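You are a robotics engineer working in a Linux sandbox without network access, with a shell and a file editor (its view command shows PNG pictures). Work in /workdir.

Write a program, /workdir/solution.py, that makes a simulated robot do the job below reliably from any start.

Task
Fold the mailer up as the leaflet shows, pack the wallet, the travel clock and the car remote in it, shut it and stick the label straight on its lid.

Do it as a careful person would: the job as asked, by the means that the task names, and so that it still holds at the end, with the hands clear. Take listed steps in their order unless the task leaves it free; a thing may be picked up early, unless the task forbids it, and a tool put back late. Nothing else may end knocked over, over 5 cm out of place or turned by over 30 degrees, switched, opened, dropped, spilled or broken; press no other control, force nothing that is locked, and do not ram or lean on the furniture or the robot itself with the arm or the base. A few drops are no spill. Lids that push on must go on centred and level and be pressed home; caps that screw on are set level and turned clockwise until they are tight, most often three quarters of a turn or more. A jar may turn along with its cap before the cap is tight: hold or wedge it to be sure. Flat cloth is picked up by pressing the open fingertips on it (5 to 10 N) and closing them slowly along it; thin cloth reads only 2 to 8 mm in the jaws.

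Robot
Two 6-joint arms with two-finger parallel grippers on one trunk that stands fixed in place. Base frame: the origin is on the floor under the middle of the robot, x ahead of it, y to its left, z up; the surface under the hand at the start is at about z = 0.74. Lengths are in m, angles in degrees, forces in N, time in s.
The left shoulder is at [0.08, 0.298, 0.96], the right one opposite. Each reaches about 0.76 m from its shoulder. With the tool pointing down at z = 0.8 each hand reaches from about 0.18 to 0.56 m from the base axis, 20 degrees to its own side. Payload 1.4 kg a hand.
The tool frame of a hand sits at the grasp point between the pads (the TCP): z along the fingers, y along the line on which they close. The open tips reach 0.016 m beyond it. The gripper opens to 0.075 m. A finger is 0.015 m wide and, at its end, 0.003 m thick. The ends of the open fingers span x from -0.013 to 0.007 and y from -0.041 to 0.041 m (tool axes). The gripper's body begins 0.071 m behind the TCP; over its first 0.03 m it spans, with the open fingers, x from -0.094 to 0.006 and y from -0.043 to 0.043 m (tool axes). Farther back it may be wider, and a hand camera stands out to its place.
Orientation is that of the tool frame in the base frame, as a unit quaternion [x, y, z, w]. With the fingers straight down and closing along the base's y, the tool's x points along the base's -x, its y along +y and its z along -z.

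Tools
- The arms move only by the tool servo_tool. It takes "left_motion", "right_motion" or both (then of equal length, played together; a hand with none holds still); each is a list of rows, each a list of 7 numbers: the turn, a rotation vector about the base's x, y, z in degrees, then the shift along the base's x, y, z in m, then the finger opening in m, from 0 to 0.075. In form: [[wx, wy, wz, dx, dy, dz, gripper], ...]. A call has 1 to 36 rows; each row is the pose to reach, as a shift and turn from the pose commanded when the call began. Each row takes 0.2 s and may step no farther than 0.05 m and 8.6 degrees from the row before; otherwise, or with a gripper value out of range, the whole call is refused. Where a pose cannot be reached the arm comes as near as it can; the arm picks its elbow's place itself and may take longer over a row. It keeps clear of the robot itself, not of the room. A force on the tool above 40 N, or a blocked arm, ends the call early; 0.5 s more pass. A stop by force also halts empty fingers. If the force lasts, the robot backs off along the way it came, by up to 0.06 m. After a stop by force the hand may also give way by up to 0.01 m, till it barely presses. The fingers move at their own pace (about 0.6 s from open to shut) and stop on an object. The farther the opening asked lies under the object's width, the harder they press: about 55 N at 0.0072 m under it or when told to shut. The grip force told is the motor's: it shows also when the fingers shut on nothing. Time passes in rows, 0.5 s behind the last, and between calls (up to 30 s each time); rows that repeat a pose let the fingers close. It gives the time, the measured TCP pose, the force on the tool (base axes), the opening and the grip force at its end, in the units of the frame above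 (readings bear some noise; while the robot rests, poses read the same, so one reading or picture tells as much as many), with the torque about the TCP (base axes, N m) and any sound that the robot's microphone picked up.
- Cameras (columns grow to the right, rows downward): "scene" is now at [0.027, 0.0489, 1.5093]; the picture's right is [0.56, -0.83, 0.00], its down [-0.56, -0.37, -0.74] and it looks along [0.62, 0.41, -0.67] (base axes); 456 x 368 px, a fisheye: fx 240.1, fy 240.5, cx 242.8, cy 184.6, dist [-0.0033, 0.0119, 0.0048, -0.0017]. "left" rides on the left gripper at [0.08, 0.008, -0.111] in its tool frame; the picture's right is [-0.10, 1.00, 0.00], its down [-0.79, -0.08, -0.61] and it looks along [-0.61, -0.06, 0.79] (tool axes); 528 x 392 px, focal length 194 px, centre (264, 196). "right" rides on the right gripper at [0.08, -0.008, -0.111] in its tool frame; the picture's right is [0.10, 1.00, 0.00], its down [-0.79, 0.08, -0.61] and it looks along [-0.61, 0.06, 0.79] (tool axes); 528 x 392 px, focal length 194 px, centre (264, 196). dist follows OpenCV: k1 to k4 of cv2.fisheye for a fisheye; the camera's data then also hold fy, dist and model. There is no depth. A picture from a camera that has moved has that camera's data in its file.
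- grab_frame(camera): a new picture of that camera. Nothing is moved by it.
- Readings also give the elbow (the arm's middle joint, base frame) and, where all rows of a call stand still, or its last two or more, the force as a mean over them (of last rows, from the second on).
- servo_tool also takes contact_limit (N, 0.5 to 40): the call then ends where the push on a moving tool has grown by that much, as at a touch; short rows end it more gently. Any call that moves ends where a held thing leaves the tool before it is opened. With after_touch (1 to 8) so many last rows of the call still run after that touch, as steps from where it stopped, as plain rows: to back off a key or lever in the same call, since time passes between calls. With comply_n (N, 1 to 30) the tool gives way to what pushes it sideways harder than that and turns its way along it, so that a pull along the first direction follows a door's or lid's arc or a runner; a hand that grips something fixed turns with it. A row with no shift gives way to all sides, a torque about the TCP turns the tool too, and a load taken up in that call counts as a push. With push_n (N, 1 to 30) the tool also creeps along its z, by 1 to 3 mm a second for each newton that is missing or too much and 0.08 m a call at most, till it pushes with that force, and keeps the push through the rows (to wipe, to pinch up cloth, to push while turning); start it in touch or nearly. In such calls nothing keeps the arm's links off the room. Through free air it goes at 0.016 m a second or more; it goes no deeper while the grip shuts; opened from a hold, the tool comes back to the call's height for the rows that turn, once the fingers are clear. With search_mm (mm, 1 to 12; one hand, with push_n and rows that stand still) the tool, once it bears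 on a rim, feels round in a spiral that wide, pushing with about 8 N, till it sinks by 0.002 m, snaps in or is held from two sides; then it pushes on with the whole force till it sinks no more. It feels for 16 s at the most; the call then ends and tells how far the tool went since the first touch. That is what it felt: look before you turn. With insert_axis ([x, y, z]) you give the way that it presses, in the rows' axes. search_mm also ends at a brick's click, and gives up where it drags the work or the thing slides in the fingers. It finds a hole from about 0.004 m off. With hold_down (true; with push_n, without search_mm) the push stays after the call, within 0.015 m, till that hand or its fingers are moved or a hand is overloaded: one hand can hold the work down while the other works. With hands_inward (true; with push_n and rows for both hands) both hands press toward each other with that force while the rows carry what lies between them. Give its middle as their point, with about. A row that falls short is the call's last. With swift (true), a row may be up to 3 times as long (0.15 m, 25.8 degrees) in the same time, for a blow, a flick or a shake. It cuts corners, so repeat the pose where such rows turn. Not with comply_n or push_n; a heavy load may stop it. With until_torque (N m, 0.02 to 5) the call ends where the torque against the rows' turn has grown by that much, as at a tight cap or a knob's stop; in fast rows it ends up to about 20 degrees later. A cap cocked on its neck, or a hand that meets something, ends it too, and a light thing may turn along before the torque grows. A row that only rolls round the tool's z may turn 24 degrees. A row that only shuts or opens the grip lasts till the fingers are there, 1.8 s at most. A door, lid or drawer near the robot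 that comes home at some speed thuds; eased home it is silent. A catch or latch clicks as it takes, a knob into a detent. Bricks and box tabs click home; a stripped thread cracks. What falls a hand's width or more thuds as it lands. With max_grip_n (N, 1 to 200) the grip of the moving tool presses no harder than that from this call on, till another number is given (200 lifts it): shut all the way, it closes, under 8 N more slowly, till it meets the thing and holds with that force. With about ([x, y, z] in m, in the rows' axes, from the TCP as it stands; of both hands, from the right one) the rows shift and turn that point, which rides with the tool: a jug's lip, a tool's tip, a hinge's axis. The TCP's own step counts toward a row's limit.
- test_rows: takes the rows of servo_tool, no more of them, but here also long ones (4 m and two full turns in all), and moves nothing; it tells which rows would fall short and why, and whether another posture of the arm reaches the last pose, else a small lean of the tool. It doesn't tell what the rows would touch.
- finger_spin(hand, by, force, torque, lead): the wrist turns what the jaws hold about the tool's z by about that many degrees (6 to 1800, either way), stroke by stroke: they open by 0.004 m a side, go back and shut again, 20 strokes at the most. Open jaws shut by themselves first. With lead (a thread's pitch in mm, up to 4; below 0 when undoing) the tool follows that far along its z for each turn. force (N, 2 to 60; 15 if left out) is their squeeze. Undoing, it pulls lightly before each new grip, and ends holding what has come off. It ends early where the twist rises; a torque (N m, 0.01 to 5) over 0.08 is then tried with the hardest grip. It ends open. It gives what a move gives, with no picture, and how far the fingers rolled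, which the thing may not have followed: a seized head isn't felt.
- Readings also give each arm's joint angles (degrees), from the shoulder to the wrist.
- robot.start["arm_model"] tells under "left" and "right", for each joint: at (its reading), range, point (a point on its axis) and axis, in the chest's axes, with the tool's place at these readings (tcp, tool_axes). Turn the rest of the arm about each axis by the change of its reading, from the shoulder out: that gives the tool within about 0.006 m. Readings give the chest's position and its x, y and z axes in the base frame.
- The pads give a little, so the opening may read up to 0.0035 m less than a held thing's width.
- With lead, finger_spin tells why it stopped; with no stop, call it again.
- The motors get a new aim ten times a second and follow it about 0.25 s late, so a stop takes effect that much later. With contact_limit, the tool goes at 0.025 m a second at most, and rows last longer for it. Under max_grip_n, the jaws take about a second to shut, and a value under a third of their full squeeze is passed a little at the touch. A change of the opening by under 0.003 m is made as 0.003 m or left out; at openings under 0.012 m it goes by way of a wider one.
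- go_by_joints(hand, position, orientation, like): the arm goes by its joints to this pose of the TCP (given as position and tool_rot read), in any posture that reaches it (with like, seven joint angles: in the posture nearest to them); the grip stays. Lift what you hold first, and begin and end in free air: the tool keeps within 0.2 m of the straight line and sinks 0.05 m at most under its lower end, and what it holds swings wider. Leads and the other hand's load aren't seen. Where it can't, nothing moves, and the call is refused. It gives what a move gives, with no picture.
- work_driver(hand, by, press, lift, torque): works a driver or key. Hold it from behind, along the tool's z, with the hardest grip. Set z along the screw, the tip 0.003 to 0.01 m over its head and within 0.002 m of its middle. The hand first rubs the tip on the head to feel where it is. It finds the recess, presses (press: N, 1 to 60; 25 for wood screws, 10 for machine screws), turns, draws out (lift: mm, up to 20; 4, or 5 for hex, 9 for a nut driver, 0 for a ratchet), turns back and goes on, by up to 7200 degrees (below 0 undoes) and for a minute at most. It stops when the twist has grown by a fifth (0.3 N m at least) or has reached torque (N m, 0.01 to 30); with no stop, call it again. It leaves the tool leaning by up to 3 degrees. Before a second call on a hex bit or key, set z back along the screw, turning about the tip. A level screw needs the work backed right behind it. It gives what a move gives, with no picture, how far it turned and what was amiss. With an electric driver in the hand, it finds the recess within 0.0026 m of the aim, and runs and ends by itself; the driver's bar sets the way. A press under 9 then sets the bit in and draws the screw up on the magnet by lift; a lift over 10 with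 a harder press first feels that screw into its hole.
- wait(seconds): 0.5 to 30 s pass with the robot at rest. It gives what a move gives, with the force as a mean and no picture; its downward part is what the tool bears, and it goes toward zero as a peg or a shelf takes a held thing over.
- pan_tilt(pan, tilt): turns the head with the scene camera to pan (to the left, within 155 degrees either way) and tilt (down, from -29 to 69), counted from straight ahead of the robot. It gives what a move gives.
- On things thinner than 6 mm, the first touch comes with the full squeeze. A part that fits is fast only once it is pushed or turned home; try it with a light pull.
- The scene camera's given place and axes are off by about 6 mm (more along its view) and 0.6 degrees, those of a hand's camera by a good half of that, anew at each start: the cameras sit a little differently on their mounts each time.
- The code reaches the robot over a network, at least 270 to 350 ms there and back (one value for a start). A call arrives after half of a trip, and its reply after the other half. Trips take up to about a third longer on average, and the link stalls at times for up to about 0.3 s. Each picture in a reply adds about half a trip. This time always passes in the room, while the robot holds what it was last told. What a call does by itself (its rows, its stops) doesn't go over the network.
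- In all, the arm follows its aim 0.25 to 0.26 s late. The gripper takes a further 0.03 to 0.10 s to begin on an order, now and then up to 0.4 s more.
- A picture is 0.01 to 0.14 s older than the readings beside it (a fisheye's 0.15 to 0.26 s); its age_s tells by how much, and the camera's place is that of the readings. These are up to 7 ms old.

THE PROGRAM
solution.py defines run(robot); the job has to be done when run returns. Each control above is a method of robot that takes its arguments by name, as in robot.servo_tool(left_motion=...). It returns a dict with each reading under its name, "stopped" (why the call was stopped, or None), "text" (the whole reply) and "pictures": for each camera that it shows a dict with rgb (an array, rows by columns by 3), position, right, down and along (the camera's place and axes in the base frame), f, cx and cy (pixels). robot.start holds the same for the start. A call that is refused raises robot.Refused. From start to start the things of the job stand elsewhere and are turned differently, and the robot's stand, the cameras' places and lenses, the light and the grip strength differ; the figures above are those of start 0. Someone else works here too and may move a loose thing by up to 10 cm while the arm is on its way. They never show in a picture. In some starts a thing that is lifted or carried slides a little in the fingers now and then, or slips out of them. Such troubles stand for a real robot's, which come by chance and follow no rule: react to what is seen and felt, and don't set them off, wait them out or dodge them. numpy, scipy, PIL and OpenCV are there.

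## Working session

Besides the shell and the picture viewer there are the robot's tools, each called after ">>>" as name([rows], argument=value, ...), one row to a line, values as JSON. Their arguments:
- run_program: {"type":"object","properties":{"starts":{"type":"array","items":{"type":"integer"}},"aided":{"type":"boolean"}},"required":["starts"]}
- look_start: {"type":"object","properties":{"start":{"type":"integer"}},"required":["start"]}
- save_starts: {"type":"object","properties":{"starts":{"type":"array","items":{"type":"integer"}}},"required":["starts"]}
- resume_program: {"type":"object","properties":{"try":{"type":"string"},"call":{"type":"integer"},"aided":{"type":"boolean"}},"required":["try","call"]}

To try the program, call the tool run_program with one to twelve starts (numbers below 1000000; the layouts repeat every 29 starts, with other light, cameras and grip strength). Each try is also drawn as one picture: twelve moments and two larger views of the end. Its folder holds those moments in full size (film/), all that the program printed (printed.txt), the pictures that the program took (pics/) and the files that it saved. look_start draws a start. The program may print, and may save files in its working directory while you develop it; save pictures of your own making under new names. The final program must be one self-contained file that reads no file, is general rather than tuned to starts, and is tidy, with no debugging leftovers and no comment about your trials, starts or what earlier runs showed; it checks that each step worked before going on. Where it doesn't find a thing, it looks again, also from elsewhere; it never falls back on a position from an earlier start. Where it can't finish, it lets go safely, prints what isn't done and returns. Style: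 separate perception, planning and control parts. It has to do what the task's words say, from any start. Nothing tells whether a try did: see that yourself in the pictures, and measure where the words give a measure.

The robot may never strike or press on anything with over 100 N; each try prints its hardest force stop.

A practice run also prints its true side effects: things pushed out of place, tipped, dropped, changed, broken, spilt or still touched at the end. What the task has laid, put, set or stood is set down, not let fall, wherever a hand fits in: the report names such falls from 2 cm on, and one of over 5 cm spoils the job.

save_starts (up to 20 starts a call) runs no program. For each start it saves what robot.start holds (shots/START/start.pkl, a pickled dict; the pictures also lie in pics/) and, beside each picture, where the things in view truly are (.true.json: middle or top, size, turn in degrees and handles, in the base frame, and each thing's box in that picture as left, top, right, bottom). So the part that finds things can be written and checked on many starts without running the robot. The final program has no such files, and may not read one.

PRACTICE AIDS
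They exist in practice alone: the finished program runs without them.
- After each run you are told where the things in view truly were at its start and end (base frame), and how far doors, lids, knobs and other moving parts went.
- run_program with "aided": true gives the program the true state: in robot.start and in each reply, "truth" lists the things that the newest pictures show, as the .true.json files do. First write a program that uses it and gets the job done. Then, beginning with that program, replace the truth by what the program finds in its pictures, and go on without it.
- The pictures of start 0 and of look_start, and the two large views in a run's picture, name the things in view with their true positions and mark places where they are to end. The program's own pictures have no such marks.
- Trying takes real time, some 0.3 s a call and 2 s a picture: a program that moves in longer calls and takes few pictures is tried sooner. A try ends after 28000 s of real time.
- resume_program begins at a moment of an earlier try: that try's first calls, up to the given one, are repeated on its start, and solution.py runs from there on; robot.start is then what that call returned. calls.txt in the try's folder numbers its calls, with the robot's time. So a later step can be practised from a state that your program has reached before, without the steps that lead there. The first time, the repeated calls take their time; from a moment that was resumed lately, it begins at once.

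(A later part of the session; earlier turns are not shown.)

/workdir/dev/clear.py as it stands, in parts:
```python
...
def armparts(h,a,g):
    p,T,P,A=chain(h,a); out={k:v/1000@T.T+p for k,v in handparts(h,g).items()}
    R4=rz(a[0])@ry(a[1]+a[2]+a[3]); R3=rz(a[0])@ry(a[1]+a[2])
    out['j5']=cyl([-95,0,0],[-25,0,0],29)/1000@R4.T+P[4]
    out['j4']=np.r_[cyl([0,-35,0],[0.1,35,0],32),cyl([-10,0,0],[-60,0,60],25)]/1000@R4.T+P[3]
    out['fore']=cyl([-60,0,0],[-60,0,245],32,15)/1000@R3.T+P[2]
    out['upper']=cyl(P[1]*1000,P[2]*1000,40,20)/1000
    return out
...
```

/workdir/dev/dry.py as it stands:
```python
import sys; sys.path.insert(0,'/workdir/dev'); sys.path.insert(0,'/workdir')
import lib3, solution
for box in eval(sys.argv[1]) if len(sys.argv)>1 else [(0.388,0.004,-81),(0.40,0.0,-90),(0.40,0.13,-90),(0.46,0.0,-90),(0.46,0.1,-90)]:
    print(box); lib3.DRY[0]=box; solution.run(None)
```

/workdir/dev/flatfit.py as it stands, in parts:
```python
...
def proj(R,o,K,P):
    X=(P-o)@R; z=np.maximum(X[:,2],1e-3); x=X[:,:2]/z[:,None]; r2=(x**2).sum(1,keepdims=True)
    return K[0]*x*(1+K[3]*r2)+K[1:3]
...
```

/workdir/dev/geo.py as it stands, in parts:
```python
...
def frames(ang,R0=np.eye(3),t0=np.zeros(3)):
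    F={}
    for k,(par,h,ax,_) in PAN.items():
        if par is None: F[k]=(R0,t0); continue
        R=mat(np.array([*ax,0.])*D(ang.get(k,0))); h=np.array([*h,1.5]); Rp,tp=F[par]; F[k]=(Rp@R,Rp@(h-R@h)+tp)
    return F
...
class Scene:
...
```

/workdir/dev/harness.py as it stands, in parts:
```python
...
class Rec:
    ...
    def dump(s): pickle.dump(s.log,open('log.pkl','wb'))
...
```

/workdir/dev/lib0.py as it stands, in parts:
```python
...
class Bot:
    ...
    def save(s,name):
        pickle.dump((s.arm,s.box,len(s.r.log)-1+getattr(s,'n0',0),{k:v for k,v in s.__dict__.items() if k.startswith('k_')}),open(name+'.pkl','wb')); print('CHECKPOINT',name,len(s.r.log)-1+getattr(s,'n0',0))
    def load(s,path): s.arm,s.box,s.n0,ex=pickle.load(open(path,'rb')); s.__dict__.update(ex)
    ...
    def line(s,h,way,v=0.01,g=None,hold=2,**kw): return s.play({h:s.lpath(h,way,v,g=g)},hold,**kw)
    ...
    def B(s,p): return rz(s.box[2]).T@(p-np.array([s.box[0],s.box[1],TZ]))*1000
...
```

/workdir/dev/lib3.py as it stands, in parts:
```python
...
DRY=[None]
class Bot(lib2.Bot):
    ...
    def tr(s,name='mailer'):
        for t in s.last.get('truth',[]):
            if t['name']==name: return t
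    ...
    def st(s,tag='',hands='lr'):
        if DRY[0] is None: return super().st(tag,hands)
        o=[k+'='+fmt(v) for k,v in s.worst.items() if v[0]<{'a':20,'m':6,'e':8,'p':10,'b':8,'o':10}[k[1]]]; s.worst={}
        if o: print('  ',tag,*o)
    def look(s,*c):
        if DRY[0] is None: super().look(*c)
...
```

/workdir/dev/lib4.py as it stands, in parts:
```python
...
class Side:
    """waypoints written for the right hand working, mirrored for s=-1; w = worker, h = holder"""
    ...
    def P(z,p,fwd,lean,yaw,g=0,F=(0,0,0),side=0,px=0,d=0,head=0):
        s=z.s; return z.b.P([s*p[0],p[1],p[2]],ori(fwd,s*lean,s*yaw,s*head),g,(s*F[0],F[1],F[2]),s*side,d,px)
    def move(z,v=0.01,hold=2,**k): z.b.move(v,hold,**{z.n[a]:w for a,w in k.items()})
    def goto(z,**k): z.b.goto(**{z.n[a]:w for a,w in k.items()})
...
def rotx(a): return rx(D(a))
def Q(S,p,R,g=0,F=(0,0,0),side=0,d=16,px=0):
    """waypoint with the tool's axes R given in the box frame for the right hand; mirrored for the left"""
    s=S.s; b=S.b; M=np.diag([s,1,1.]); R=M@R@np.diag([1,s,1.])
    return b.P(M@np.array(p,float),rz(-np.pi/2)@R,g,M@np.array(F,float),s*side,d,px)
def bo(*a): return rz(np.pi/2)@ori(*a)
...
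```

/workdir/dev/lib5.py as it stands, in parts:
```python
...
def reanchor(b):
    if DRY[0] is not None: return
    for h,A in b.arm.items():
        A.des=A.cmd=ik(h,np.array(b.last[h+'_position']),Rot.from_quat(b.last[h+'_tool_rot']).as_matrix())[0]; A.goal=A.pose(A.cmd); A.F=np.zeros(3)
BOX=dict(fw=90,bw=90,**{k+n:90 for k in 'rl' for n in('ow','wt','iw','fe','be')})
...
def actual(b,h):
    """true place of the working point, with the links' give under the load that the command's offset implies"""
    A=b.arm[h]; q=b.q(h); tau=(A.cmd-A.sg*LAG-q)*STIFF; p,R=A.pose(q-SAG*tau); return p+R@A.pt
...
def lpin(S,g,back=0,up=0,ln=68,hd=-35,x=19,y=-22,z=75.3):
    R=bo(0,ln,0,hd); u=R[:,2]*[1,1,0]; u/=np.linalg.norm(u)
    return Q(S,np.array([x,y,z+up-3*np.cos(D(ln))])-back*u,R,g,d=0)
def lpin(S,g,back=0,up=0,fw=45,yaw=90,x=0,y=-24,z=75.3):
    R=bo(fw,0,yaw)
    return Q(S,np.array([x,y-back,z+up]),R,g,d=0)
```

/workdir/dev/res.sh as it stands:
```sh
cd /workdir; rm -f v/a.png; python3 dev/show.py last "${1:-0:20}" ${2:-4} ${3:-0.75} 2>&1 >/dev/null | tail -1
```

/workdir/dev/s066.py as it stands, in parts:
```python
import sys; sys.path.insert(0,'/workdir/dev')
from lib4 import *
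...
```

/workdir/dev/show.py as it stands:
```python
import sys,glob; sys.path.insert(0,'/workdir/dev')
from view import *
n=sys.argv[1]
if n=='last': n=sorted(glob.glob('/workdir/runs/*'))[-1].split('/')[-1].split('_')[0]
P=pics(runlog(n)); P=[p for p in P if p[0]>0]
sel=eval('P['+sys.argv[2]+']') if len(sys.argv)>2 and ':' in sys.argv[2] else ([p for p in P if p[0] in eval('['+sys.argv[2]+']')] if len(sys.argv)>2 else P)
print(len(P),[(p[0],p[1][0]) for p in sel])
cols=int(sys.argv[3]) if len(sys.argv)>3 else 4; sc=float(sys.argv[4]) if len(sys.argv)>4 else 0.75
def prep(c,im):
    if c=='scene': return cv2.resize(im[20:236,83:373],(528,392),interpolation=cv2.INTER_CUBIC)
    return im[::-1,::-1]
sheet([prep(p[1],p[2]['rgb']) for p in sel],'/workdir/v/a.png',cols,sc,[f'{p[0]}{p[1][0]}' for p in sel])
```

View /workdir/v/a.png

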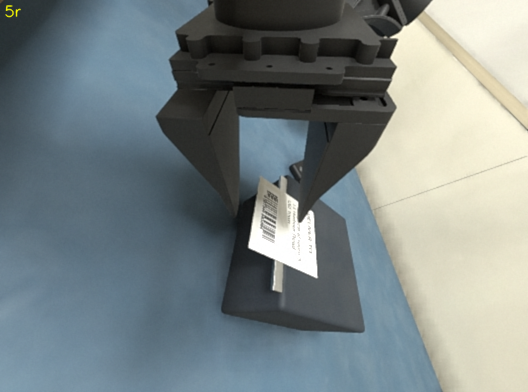

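View /workdir/runs/088_start11/film.png

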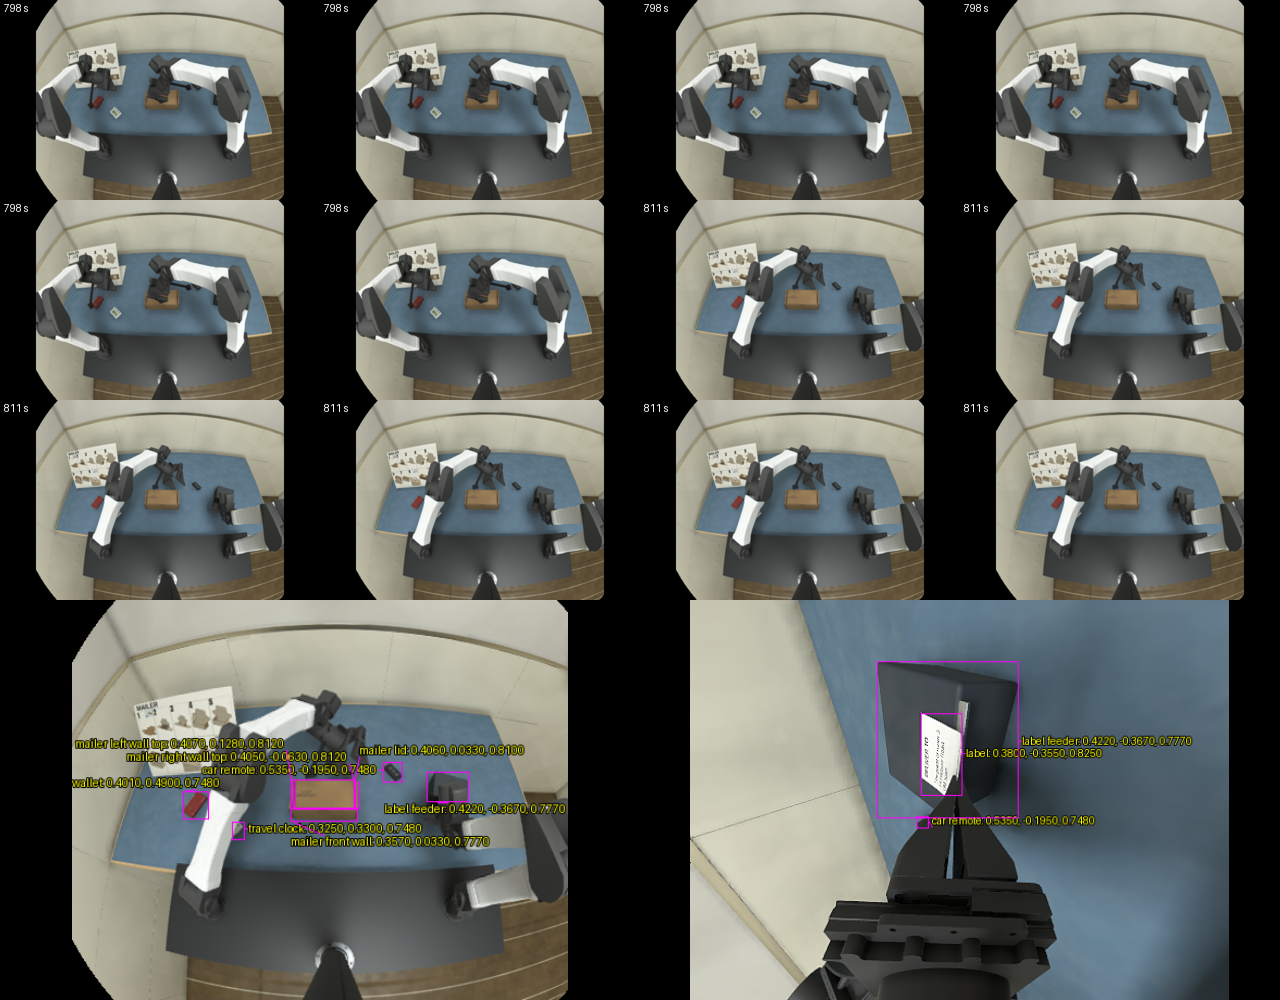

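```bash
cd /workdir; python3 - <<'E'
import pickle
L=pickle.load(open('runs/088_start11/log.pkl','rb'))
r=L[-1][2]
print(r['text'][:1500])
print([t for t in r['truth'] if 'label' in t['name']])
E
```

```text
time_s: 811.1
left_position: [0.437, -0.0598, 0.8836]
left_tool_rot: [0.135, 0.895, -0.421, -0.06]
left_contact_force: [0.9, 0.2, 0.4]
left_mean force: [-2.1, 1.2, -0.14]
left_ft_torque: [-0.01, 0.0, -0.02]
left_width: 0.0746
left_gripper_force: 0.1
left_joint angles: [28.8, 61.0, 0.0, 48.8, 56.1, 41.2, 18.0]
left_elbow: [0.2801, 0.1789, 1.0879]
right_position: [0.3466, -0.3428, 0.8465]
right_tool_rot: [-0.574, 0.718, -0.329, 0.217]
right_contact_force: [-2.6, 1.5, 3.4]
right_mean force: [-5.05, 0.83, 3.87]
right_ft_torque: [0.01, 0.0, 0.01]
right_width: 0.0002
right_gripper_force: 56.0
right_joint angles: [11.4, -5.0, 0.0, 165.1, -22.7, 110.8, -74.0]
right_elbow: [0.0572, -0.3011, 1.2228]
right joints allow a turn about the tool's z of: [210.0, -40.0]
chest position: [-0.0001, 0.0002, 0.96]
chest axes: [[1.0, 0.0, 0.0], [0.0, 1.0, 0.0], [0.0, 0.0, 1.0]]
head pan, tilt: [0.1, 61.9]
stops so far: 2, the hardest at 40 N
stopped in row 1 (right hand): the force on the tool passed its limit at 40 N (the readings are from after the stop); the commanded pose is now the measured one
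[{'name': 'label', 'centre': [0.38, -0.355, 0.825], 'size': [0.062, 0.07, 0.0], 'yaw': -108.0, 'tilt': 5, 'foot_top_z': [0.814, 0.836]}, {'name': 'label feeder', 'centre': [0.422, -0.367, 0.777], 'size': [0.12, 0.118, 0.075], 'yaw': -106.0, 'tilt': 0, 'foot_top_z': [0.74, 0.815]}]
```

```bash
cd /workdir; cat > dev/t20.py <<'E'
from lib5 import *
import pickle
from PIL import Image
b=Bot(None); b.load('/workdir/runs/085_start11/shut.pkl'); b.box=np.array([0.376,-0.354,D(-106)])
out=[]
for run in ('086','088'):
  L=pickle.load(open(f'/workdir/runs/{run}_start11/log.pkl','rb'))
  for n,k,r in L:
    if n=='grab_frame':
        p=r['pictures']['right']; Rc,o=p['pose']
        X,Y=np.meshgrid(np.arange(-70,70,0.4),np.arange(60,-60,-0.4)); P=np.stack([X,Y,np.full_like(X,75)],-1)/1000@rz(b.box[2]).T+[*b.box[:2],TZ]
        u=ff.proj(Rc,o,K,P.reshape(-1,3)).reshape(*X.shape,2).astype(np.float32); im=cv2.remap(p['rgb'],u[...,0],u[...,1],cv2.INTER_CUBIC)
        im=(255*(im/255.)**0.6).astype(np.uint8)
        for y in (-35,-25,-15,-5): cv2.line(im,(0,int((60-y)/0.4)),(40,int((60-y)/0.4)),(255,0,0),1)
        out.append(im)
Image.fromarray(np.vstack([np.hstack(out[:3]),np.hstack(out[3:5]+[out[0]*0])])).save('/workdir/v/a.png')
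E
cd dev; python3 t20.py
```

```text
(no output)
```

View /workdir/v/a.png

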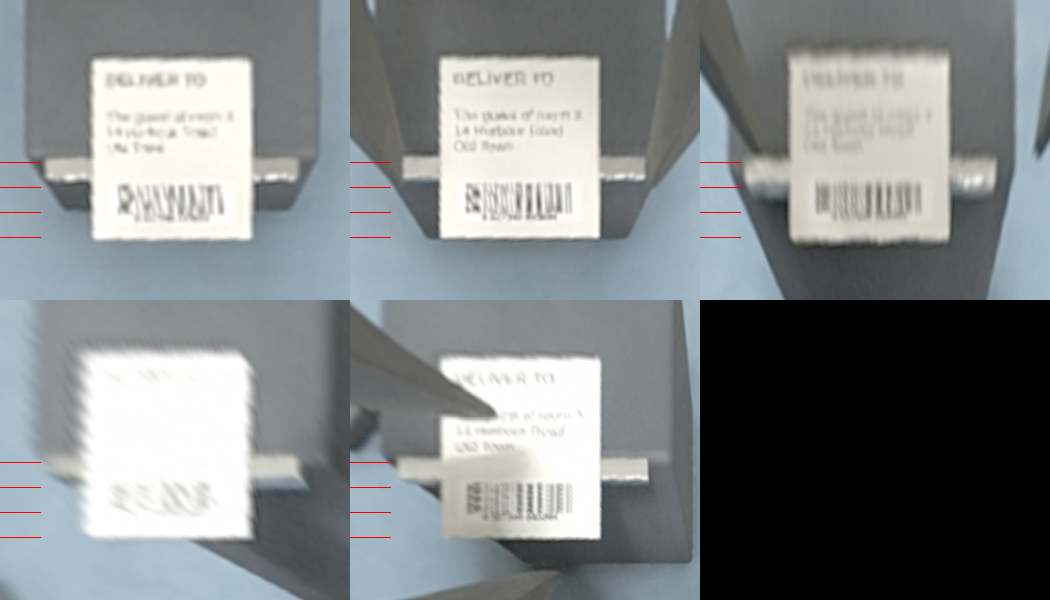

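```bash
cd /workdir; tail -3 runs/088_start11/calls.txt | cut -c1-150; cat > solution.py <<'E'
import sys; sys.path.insert(0,'/workdir/dev')
from lib5 import *
def run(robot):
    b=Bot(robot); b.load('/workdir/runs/085_start11/shut.pkl'); R,L=Side(b,1),Side(b,-1); S=R; b.n0=307
    def rep(tag):
        if DRY[0]: return b.st(tag)
        t=b.tr('label'); print(tag,b.B(actual(b,'right')).round(1),b.last['right_width'],np.round(b.last['right_contact_force']),(b.B(np.array(t['centre'])).round(),t['yaw'],t['tilt'],t['size'],t['foot_top_z']) if t else '',b.last.get('heard',''))
    try:
        b.k_box=b.box.copy(); b.box=np.array([0.376,-0.354,D(-106)]); reanchor(b); b.arm['right'].pt=np.array([0,0,0.016]); b.arm['right'].g=0; b.arm['left'].g=0.075
        rep('0'); b.look('r','l')
        S.move(0.003,w=[lpin(S,0,-4,25,fw=42)]); rep('25'); b.look('r')
        S.move(0.003,w=[lpin(S,0,-4,40,fw=42)]); rep('40'); b.look('r','l')
        S.move(0.005,w=[lpin(S,0,0,80,fw=42)]); rep('80'); b.look('r','l'); b.save('up')
    finally: b.r.dump()
E
```

```text
305 809.4 s servo_tool
306 809.7 s grab_frame
307 811.1 s servo_tool
```

>>> resume_program(try="088_start11", call=307, aided=true)

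```text
start 11: the program ran to its end; ended at 822 s after 10 calls; force stops 1, the hardest at 40 N; side effects: post label is still touched; picture: runs/089_start11/film.png
truly, at the start (base frame, m): mailer middle [0.388, 0.004, 0.741], turned -81.0 degrees; wallet middle [0.401, 0.49, 0.748], turned 153.0 degrees; mailer inside top [0.392, 0.005, 0.743], turned -81.0 degrees; travel clock middle [0.325, 0.33, 0.748], turned 50.0 degrees; car remote middle [0.535, -0.195, 0.748], turned 34.0 degrees; label middle [0.376, -0.354, 0.815], turned -106.0 degrees; mailer left inner wall middle [0.355, 0.213, 0.741], turned to -0.0 degrees (shut 90.0, open 0.0); mailer left wall top middle [0.361, 0.175, 0.741], turned to -0.0 degrees (shut 90.0, open 0.0); mailer left outer wall middle [0.367, 0.137, 0.741], turned to -0.0 degrees (shut 90.0, open 0.0); label feeder middle [0.422, -0.367, 0.777], turned -106.0 degrees; mailer left back ear middle [0.451, 0.133, 0.741], turned to 0.0 degrees (shut 90.0, open 0.0); mailer left front ear middle [0.288, 0.107, 0.741], turned to -0.0 degrees (shut 90.0, open 0.0); mailer left lid wing middle [0.534, 0.142, 0.741], turned to 0.0 degrees (shut 90.0, open 0.0); mailer back wall middle [0.471, 0.018, 0.741], turned to -0.0 degrees (shut 90.0, open 0.0); mailer front wall middle [0.305, -0.009, 0.741], turned to 0.0 degrees (shut 90.0, open 0.0); mailer lid middle [0.553, 0.031, 0.741], turned to -0.0 degrees (shut 90.0, open 0.0)
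truly, at the end (base frame, m): wallet middle [0.401, 0.49, 0.748], turned 153.0 degrees; mailer inside top [0.41, 0.033, 0.743], turned -91.0 degrees; travel clock middle [0.325, 0.33, 0.748], turned 50.0 degrees; car remote middle [0.535, -0.195, 0.748], turned 34.0 degrees; label middle [0.369, -0.354, 0.874], turned -109.0 degrees; mailer right wall top middle [0.405, -0.063, 0.812], turned to 91.3 degrees (shut 90.0, open 0.0); mailer right inner wall middle [0.405, -0.059, 0.778], turned to 88.2 degrees (shut 90.0, open 0.0); mailer right outer wall middle [0.405, -0.066, 0.777], turned to 89.6 degrees (shut 90.0, open 0.0); mailer lid middle [0.406, 0.033, 0.81], turned to 91.4 degrees (shut 90.0, open 0.0); mailer right front ear middle [0.377, -0.062, 0.776], turned to 89.4 degrees (shut 90.0, open 0.0); mailer back wall middle [0.454, 0.032, 0.777], turned to 91.1 degrees (shut 90.0, open 0.0); label feeder middle [0.422, -0.367, 0.777], turned -106.0 degrees; mailer front wall middle [0.357, 0.033, 0.777], turned to 89.3 degrees (shut 90.0, open 0.0); mailer left wall top middle [0.407, 0.128, 0.812], turned to 93.2 degrees (shut 90.0, open 0.0)
truly, parts that move: mailer left inner wall turns from 90 (shut) to 0 (open) degrees: -0 at the start, -0 to 86.2 on the way, 86.2 at the end; mailer left wall top turns from 90 (shut) to 0 (open) degrees: -0 at the start, -0 to 93.2 on the way, 93.2 at the end; mailer left outer wall turns from 90 (shut) to 0 (open) degrees: -0 at the start, -0 to 89.6 on the way, 89.6 at the end; mailer left back ear turns from 90 (shut) to 0 (open) degrees: 0 at the start, 0 to 0 on the way, 0 at the end; mailer left front ear turns from 90 (shut) to 0 (open) degrees: -0 at the start, -0 to -0 on the way, -0 at the end; mailer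 left lid wing turns from 90 (shut) to 0 (open) degrees: 0 at the start, 0 to 89.2 on the way, 89.2 at the end; mailer back wall turns from 90 (shut) to 0 (open) degrees: -0 at the start, -0 to 91.1 on the way, 91.1 at the end; mailer front wall turns from 90 (shut) to 0 (open) degrees: 0 at the start, 0 to 89.3 on the way, 89.3 at the end
0 [ -0.9 -19.8  87.3] 0.0002 [-4.  1.  4.] (array([-0.,  4., 85.]), -108.0, 5, [0.062, 0.07, 0.0], [0.814, 0.836]) 
25 [ -0.  -19.9  98.3] 0.0002 [ 0.  1. -1.] (array([ 1.,  3., 91.]), -108.0, 23, [0.062, 0.07, 0.0], [0.815, 0.847]) 
40 [  0.3 -19.5 112.3] 0.0002 [ 1.  1. -1.] (array([ 1.,  0., 98.]), -108.0, 39, [0.062, 0.07, 0.0], [0.815, 0.861]) 
80 [ -0.4 -23.2 152.7] 0.0002 [ 0. -1. -1.] (array([  2.,  -7., 134.]), -109.0, 51, [0.062, 0.07, 0.0], [0.846, 0.902]) 
CHECKPOINT up 317
```

```bash
cd /workdir; sh dev/res.sh 0:8 4 0.9
```

```text
(no output)
```

View /workdir/v/a.png

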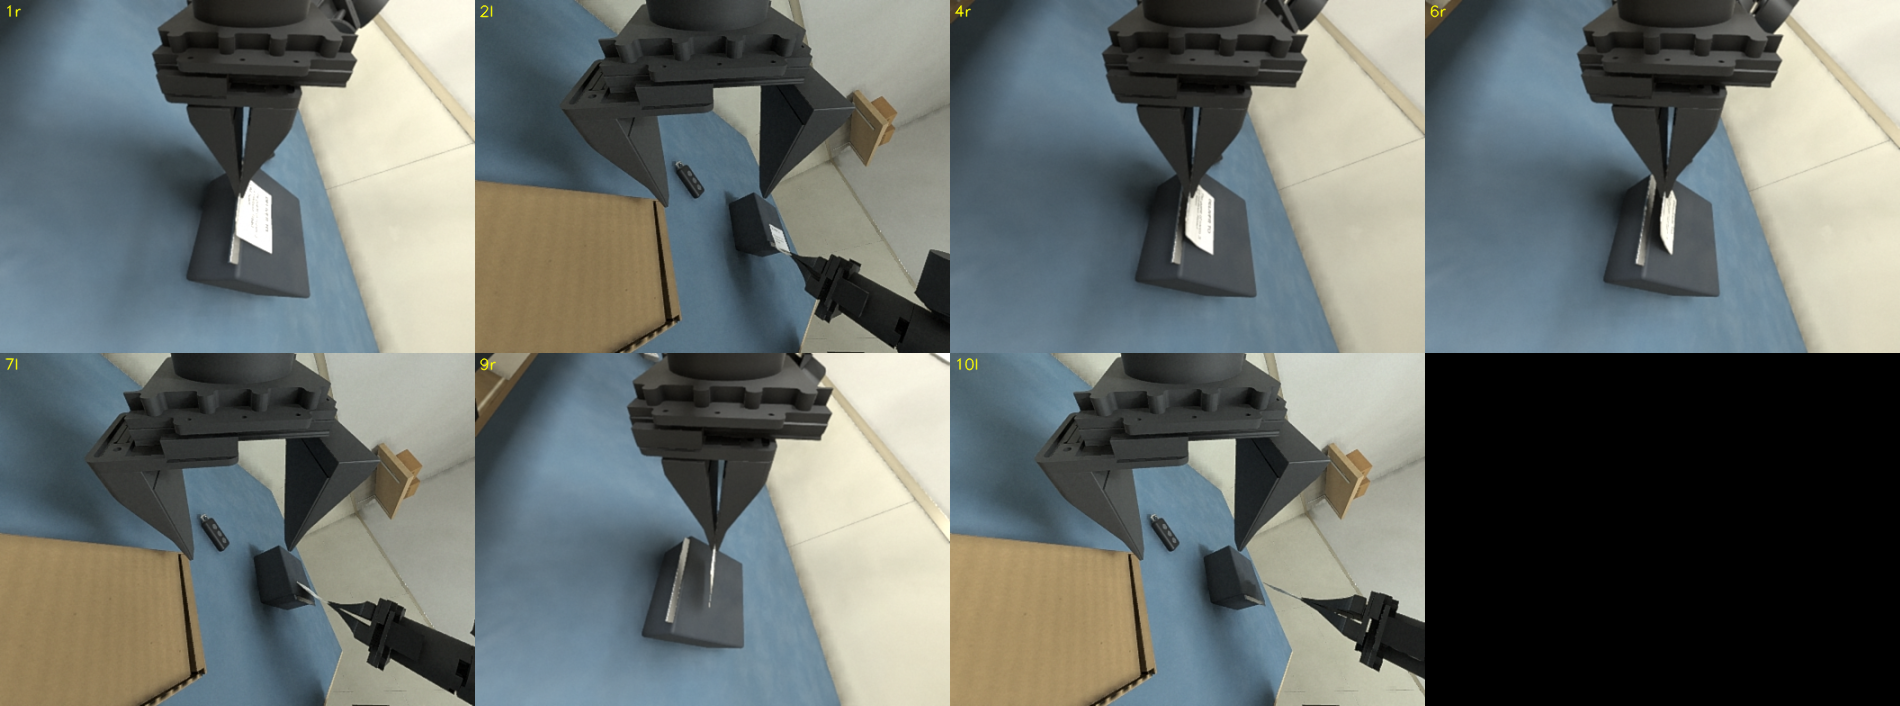

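```bash
cd /workdir; cat > solution.py <<'E'
import sys; sys.path.insert(0,'/workdir/dev')
from lib5 import *
def run(robot):
    b=Bot(robot); b.load('/workdir/runs/089_start11/up.pkl'); R,L=Side(b,1),Side(b,-1); S=R
    def rep(tag):
        if DRY[0]: return b.st(tag)
        t=b.tr('label'); m=b.tr('mailer lid'); print(tag,b.B(actual(b,'right')).round(1),b.last['right_width'],np.round(b.last['right_contact_force']),(b.B(np.array(t['centre'])).round(),t['yaw'],t['tilt'],t['foot_top_z']) if t else '',b.B(np.array(m['centre'])).round() if m else '',b.last.get('heard',''))
    try:
        b.box=np.array([0.406,0.033,D(-91)])
        T=lambda y,z,g=0,fw=58,side=0: Q(S,[0,y,z],rz(D(3))@bo(fw,0,90),g,side=side,d=0)
        H=lambda x,y,z,f=0: L.P([x,y,z],0,35,0,0,(0,0,-f))
        b.goto(l=H(150,20,160)); b.goto(r=T(-15,160)); S.move(w=[T(-13,120)]); rep('over'); b.look('l')
        S.move(0.003,w=[T(-13,106)]); rep('touch')
        S.move(0.003,w=[T(-18,96),T(-22,86),T(-23,80)]); rep('down'); b.look('l','r')
        L.move(w=[H(10,22,100),H(10,22,75),H(10,22,75,8)]); rep('held'); b.look('r'); b.save('held')
        S.move(w=[T(-23,80,8,side=1)],hold=4); rep('open'); b.look('r')
        S.move(0.003,w=[T(-30,79,8,side=1)]); rep('7'); b.look('r')
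        S.move(0.003,w=[T(-45,79,8,side=1)]); rep('22'); b.look('r')
        S.move(w=[T(-70,100,8,side=1)]); rep('out'); b.look('r'); b.save('out')
    finally: b.r.dump()
E
python3 dev/dry.py "[(0.41,0.035,-89)]"
```

```text
(0.41, 0.035, -89)
   held aa=2:cam/rail
   open aa=2:cam/f-
   7 aa=1:cam/rail
   22 aa=6:cam/f-
```

>>> resume_program(try="089_start11", call=317, aided=true)

```text
start 11: the program ran to its end; ended at 854 s after 18 calls; force stops 1, the hardest at 40 N; side effects: post label is still touched; picture: runs/090_start11/film.png
truly, at the start (base frame, m): mailer middle [0.388, 0.004, 0.741], turned -81.0 degrees; wallet middle [0.401, 0.49, 0.748], turned 153.0 degrees; mailer inside top [0.392, 0.005, 0.743], turned -81.0 degrees; travel clock middle [0.325, 0.33, 0.748], turned 50.0 degrees; car remote middle [0.535, -0.195, 0.748], turned 34.0 degrees; label middle [0.376, -0.354, 0.815], turned -106.0 degrees; mailer left inner wall middle [0.355, 0.213, 0.741], turned to -0.0 degrees (shut 90.0, open 0.0); mailer left wall top middle [0.361, 0.175, 0.741], turned to -0.0 degrees (shut 90.0, open 0.0); mailer left outer wall middle [0.367, 0.137, 0.741], turned to -0.0 degrees (shut 90.0, open 0.0); label feeder middle [0.422, -0.367, 0.777], turned -106.0 degrees; mailer left back ear middle [0.451, 0.133, 0.741], turned to 0.0 degrees (shut 90.0, open 0.0); mailer left front ear middle [0.288, 0.107, 0.741], turned to -0.0 degrees (shut 90.0, open 0.0); mailer left lid wing middle [0.534, 0.142, 0.741], turned to 0.0 degrees (shut 90.0, open 0.0); mailer back wall middle [0.471, 0.018, 0.741], turned to -0.0 degrees (shut 90.0, open 0.0); mailer front wall middle [0.305, -0.009, 0.741], turned to 0.0 degrees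 (shut 90.0, open 0.0); mailer lid middle [0.553, 0.031, 0.741], turned to -0.0 degrees (shut 90.0, open 0.0)
truly, at the end (base frame, m): mailer middle [0.405, 0.034, 0.741], turned -91.0 degrees; travel clock middle [0.325, 0.33, 0.748], turned 50.0 degrees; car remote middle [0.535, -0.195, 0.748], turned 34.0 degrees; label middle [0.408, 0.032, 0.813], turned -92.0 degrees; mailer lid middle [0.405, 0.034, 0.81], turned to 91.5 degrees (shut 90.0, open 0.0); mailer back wall middle [0.453, 0.033, 0.777], turned to 91.1 degrees (shut 90.0, open 0.0); mailer front wall middle [0.355, 0.035, 0.777], turned to 89.3 degrees (shut 90.0, open 0.0); mailer tuck flap middle [0.358, 0.035, 0.776], turned to 88.1 degrees (shut 90.0, open 0.0); mailer left wall top middle [0.406, 0.129, 0.812], turned to 93.2 degrees (shut 90.0, open 0.0); mailer left lid wing middle [0.409, 0.121, 0.784], turned to 89.2 degrees (shut 90.0, open 0.0); mailer left inner wall middle [0.406, 0.125, 0.778], turned to 86.2 degrees (shut 90.0, open 0.0); mailer left outer wall middle [0.406, 0.133, 0.777], turned to 89.6 degrees (shut 90.0, open 0.0); mailer right lid wing middle [0.406, -0.053, 0.784], turned to 89.2 degrees (shut 90.0, open 0.0); mailer right wall top middle [0.403, -0.061, 0.812], turned to 91.2 degrees (shut 90.0, open 0.0); mailer right inner wall middle [0.403, -0.057, 0.778], turned to 88.2 degrees (shut 90.0, open 0.0); mailer right front ear middle [0.375, -0.061, 0.776], turned to 89.4 degrees (shut 90.0, open 0.0)
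truly, parts that move: mailer left inner wall turns from 90 (shut) to 0 (open) degrees: -0 at the start, -0 to 86.2 on the way, 86.2 at the end; mailer left wall top turns from 90 (shut) to 0 (open) degrees: -0 at the start, -0 to 93.2 on the way, 93.2 at the end; mailer left outer wall turns from 90 (shut) to 0 (open) degrees: -0 at the start, -0 to 89.6 on the way, 89.6 at the end; mailer left back ear turns from 90 (shut) to 0 (open) degrees: 0 at the start, 0 to 0 on the way, 0 at the end; mailer left front ear turns from 90 (shut) to 0 (open) degrees: -0 at the start, -0 to -0 on the way, -0 at the end; mailer left lid wing turns from 90 (shut) to 0 (open) degrees: 0 at the start, 0 to 89.2 on the way, 89.2 at the end; mailer back wall turns from 90 (shut) to 0 (open) degrees: -0 at the start, -0 to 91.1 on the way, 91.1 at the end; mailer front wall turns from 90 (shut) to 0 (open) degrees: 0 at the start, 0 to 89.3 on the way, 89.3 at the end
over [  2.  -12.5 117.4] 0.0002 [-1.  0.  0.] (array([  2.,   8., 102.]), -91.0, 36, [0.821, 0.863]) [ 0.  0. 70.] 
touch [  2.4 -12.6 102.2] 0.0002 [-0.  2.  1.] (array([ 2., 10., 91.]), -91.0, 28, [0.814, 0.848]) [ 0.  0. 70.] 
down [  0.  -22.4  79.7] 0.0002 [ 0. -1.  1.] (array([ 1.,  4., 78.]), -92.0, 4, [0.812, 0.825]) [-1. -1. 70.] 
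held [ -0.4 -22.3  79.2] 0.0002 [ 1. -0.  1.] (array([ 1.,  4., 78.]), -92.0, 2, [0.812, 0.824]) [-1. -1. 70.] 
CHECKPOINT held 327
open [  0.8 -23.   75.2] 0.0083 [ 0.  1. -0.] (array([ 1.,  3., 76.]), -92.0, 3, [0.811, 0.82]) [-1. -1. 70.] 
7 [  0.9 -30.7  75.2] 0.0083 [ 0.  2. -1.] (array([ 1.,  2., 74.]), -92.0, 3, [0.811, 0.817]) [-1. -1. 70.] 
22 [  1.7 -45.8  73. ] 0.0083 [ 0.  1. -1.] (array([ 1.,  2., 73.]), -92.0, 3, [0.811, 0.814]) [-1. -1. 70.] 
out [  1.8 -69.9  94. ] 0.0083 [0. 0. 0.] (array([ 1.,  2., 73.]), -92.0, 3, [0.811, 0.814]) [-1. -1. 70.] 
CHECKPOINT out 335
```

```bash
cd /workdir; sh dev/res.sh 0:8 4 0.9
```

```text
(no output)
```

View /workdir/v/a.png

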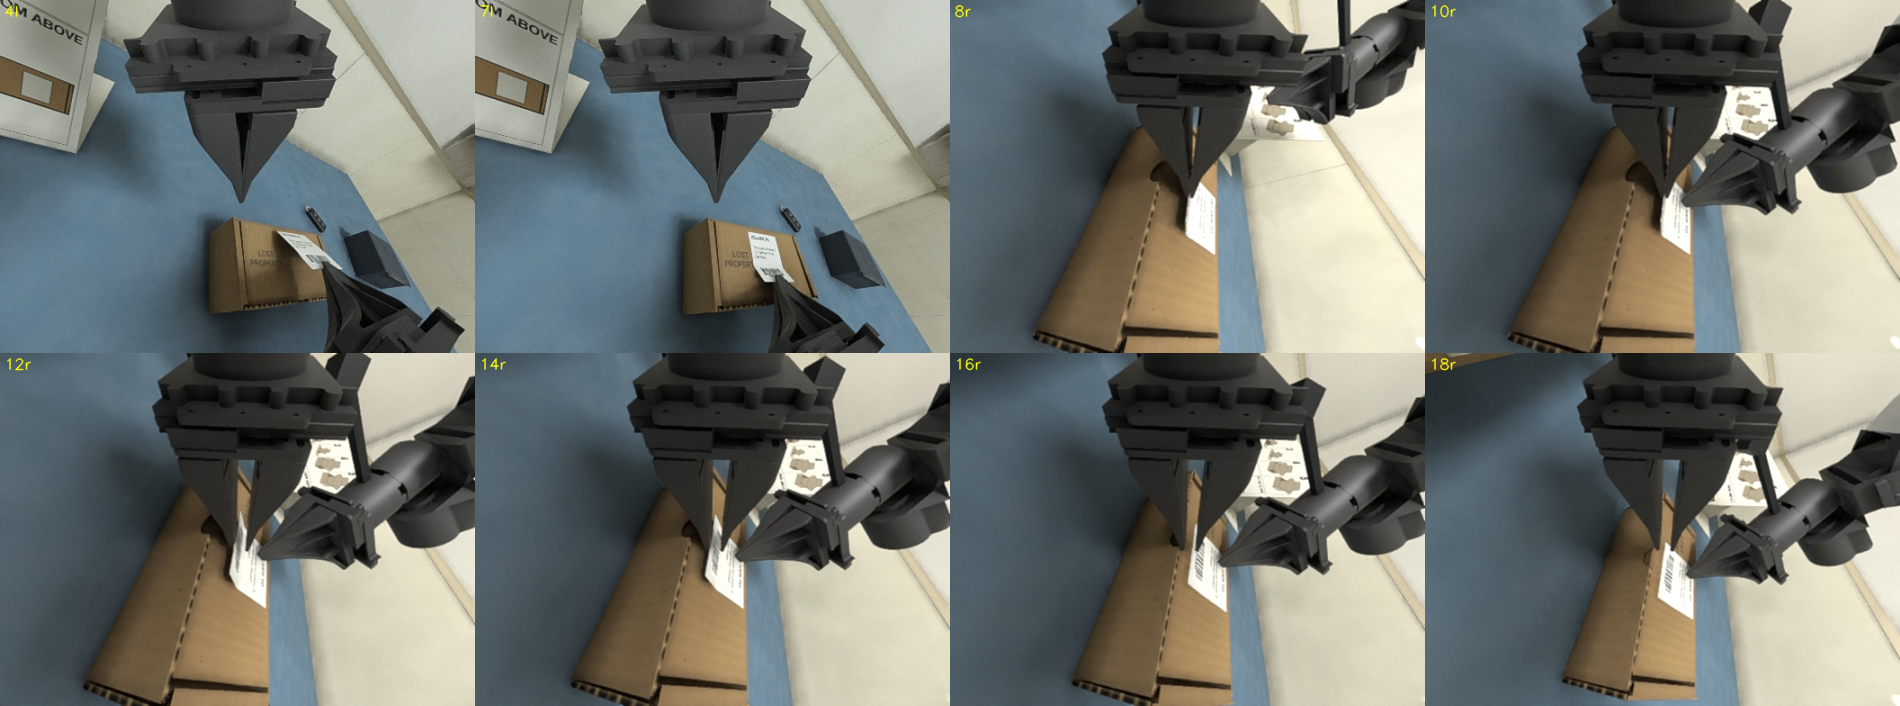

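```bash
cd /workdir; cat > dev/t19.py <<'E'
from lib5 import *
from t18 import score
BX=[(0.41,0.035,-90)]
def clr(f):
    b=Bot(None); b.box=np.array([0.41,0.035,D(-90)]); S=Side(b,-1); w=f(S); a,m=ik('left',w[0],w[1]); P=geo.armparts('left',a,w[2]); Sx=geo.Scene(BX[0]); o={}
    F=frames(BOX)
    for k in ('fw','bw','l','tf','llw','liw','riw'):
        R,t=F[k]; best=(99,'')
        for n,p in P.items():
            if n=='upper': continue
            Q_=((p-Sx.c)@Sx.M*1000-t)@R; nn,c=geo.EDG[k]; ins=(Q_[:,:2]@nn.T-c).max(1)<0
            if ins.any():
                d=Q_[ins,2]-3; d=d[d>-25]
                if len(d): best=min(best,(d.min(),n))
        o[k]=best
    return ' '.join(k+'='+fmt(v) for k,v in o.items() if v[0]<15)
print('jaws along x')
for fw in (20,25,30,35,40):
    for z in (10,16):
        print(fw,z,clr(lambda S:Q(S,[30,0,z],bo(fw,0,0),54,d=0)))
print('jaws along y')
for fw in (0,10,18):
  for ln in (0,20,40):
    for z in (20,35):
        print(fw,ln,z,clr(lambda S:Q(S,[20,0,z],rotx(fw)@bo(0,ln,90),58,d=0)))
E
cd dev; python3 t19.py
```

```text
jaws along x
20 10 l=-19:f+ tf=-24:j5 liw=-25:f+
20 16 l=-19:f+ tf=-24:j5 liw=-25:f+
25 10 fw=8:f+ l=-10:f+ tf=-6:j5 liw=-24:f+
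25 16 fw=12:f- l=-10:f+ tf=-6:j5 liw=-24:f+
30 10 fw=1:f+ l=-1:f+ tf=12:j5 liw=-24:f+
30 16 fw=5:f- l=-1:f- tf=12:j5 liw=-24:f+
35 10 fw=-6:rail l=9:f- liw=-25:f+
35 16 fw=-4:f- l=9:f- liw=-24:f+
40 10 fw=-16:rail liw=-24:f+
40 16 fw=-9:f+ liw=-24:f+
jaws along y
0 0 20 fw=2:f- bw=2:f+ l=-6:f+ tf=-25:j5
0 0 35 fw=7:f- bw=8:f+ l=-6:f+ tf=-24:j5
0 20 20 fw=-0:f- bw=-0:f+ l=-6:f+ tf=-24:j5
0 20 35 fw=6:f- bw=7:f+ l=-6:f+ tf=-24:j5
0 40 20 fw=-7:f- bw=-6:f+ l=-6:f+ tf=-24:j5 llw=5:rail liw=-25:f-
0 40 35 fw=-0:f- bw=-0:f+ l=-6:f+ tf=-24:j5 llw=5:rail
10 0 20 fw=-12:f- bw=13:f+ l=6:f+ tf=-10:j5
10 0 35 fw=-2:f- bw=15:f+ l=6:f+ tf=-10:j5
10 20 20 fw=-17:f- bw=11:f+ l=5:f+ tf=-12:j5
10 20 35 fw=-6:f- bw=14:f+ l=5:f+ tf=-10:j5
10 40 20 fw=-17:f- bw=3:f+ l=2:f+ tf=-16:j5 liw=-25:f-
10 40 35 fw=-14:f- bw=10:f+ l=2:f+ tf=-16:j5
18 0 20 fw=-25:f-
18 0 35 fw=-12:f-
18 20 20 fw=-25:f- l=15:f+
18 20 35 fw=-20:f- l=15:f+
18 40 20 fw=-25:f- bw=14:f+ l=10:f+ tf=11:j5 liw=-25:f-
18 40 35 fw=-22:f- l=10:f+ tf=13:j5 liw=-22:f-
```

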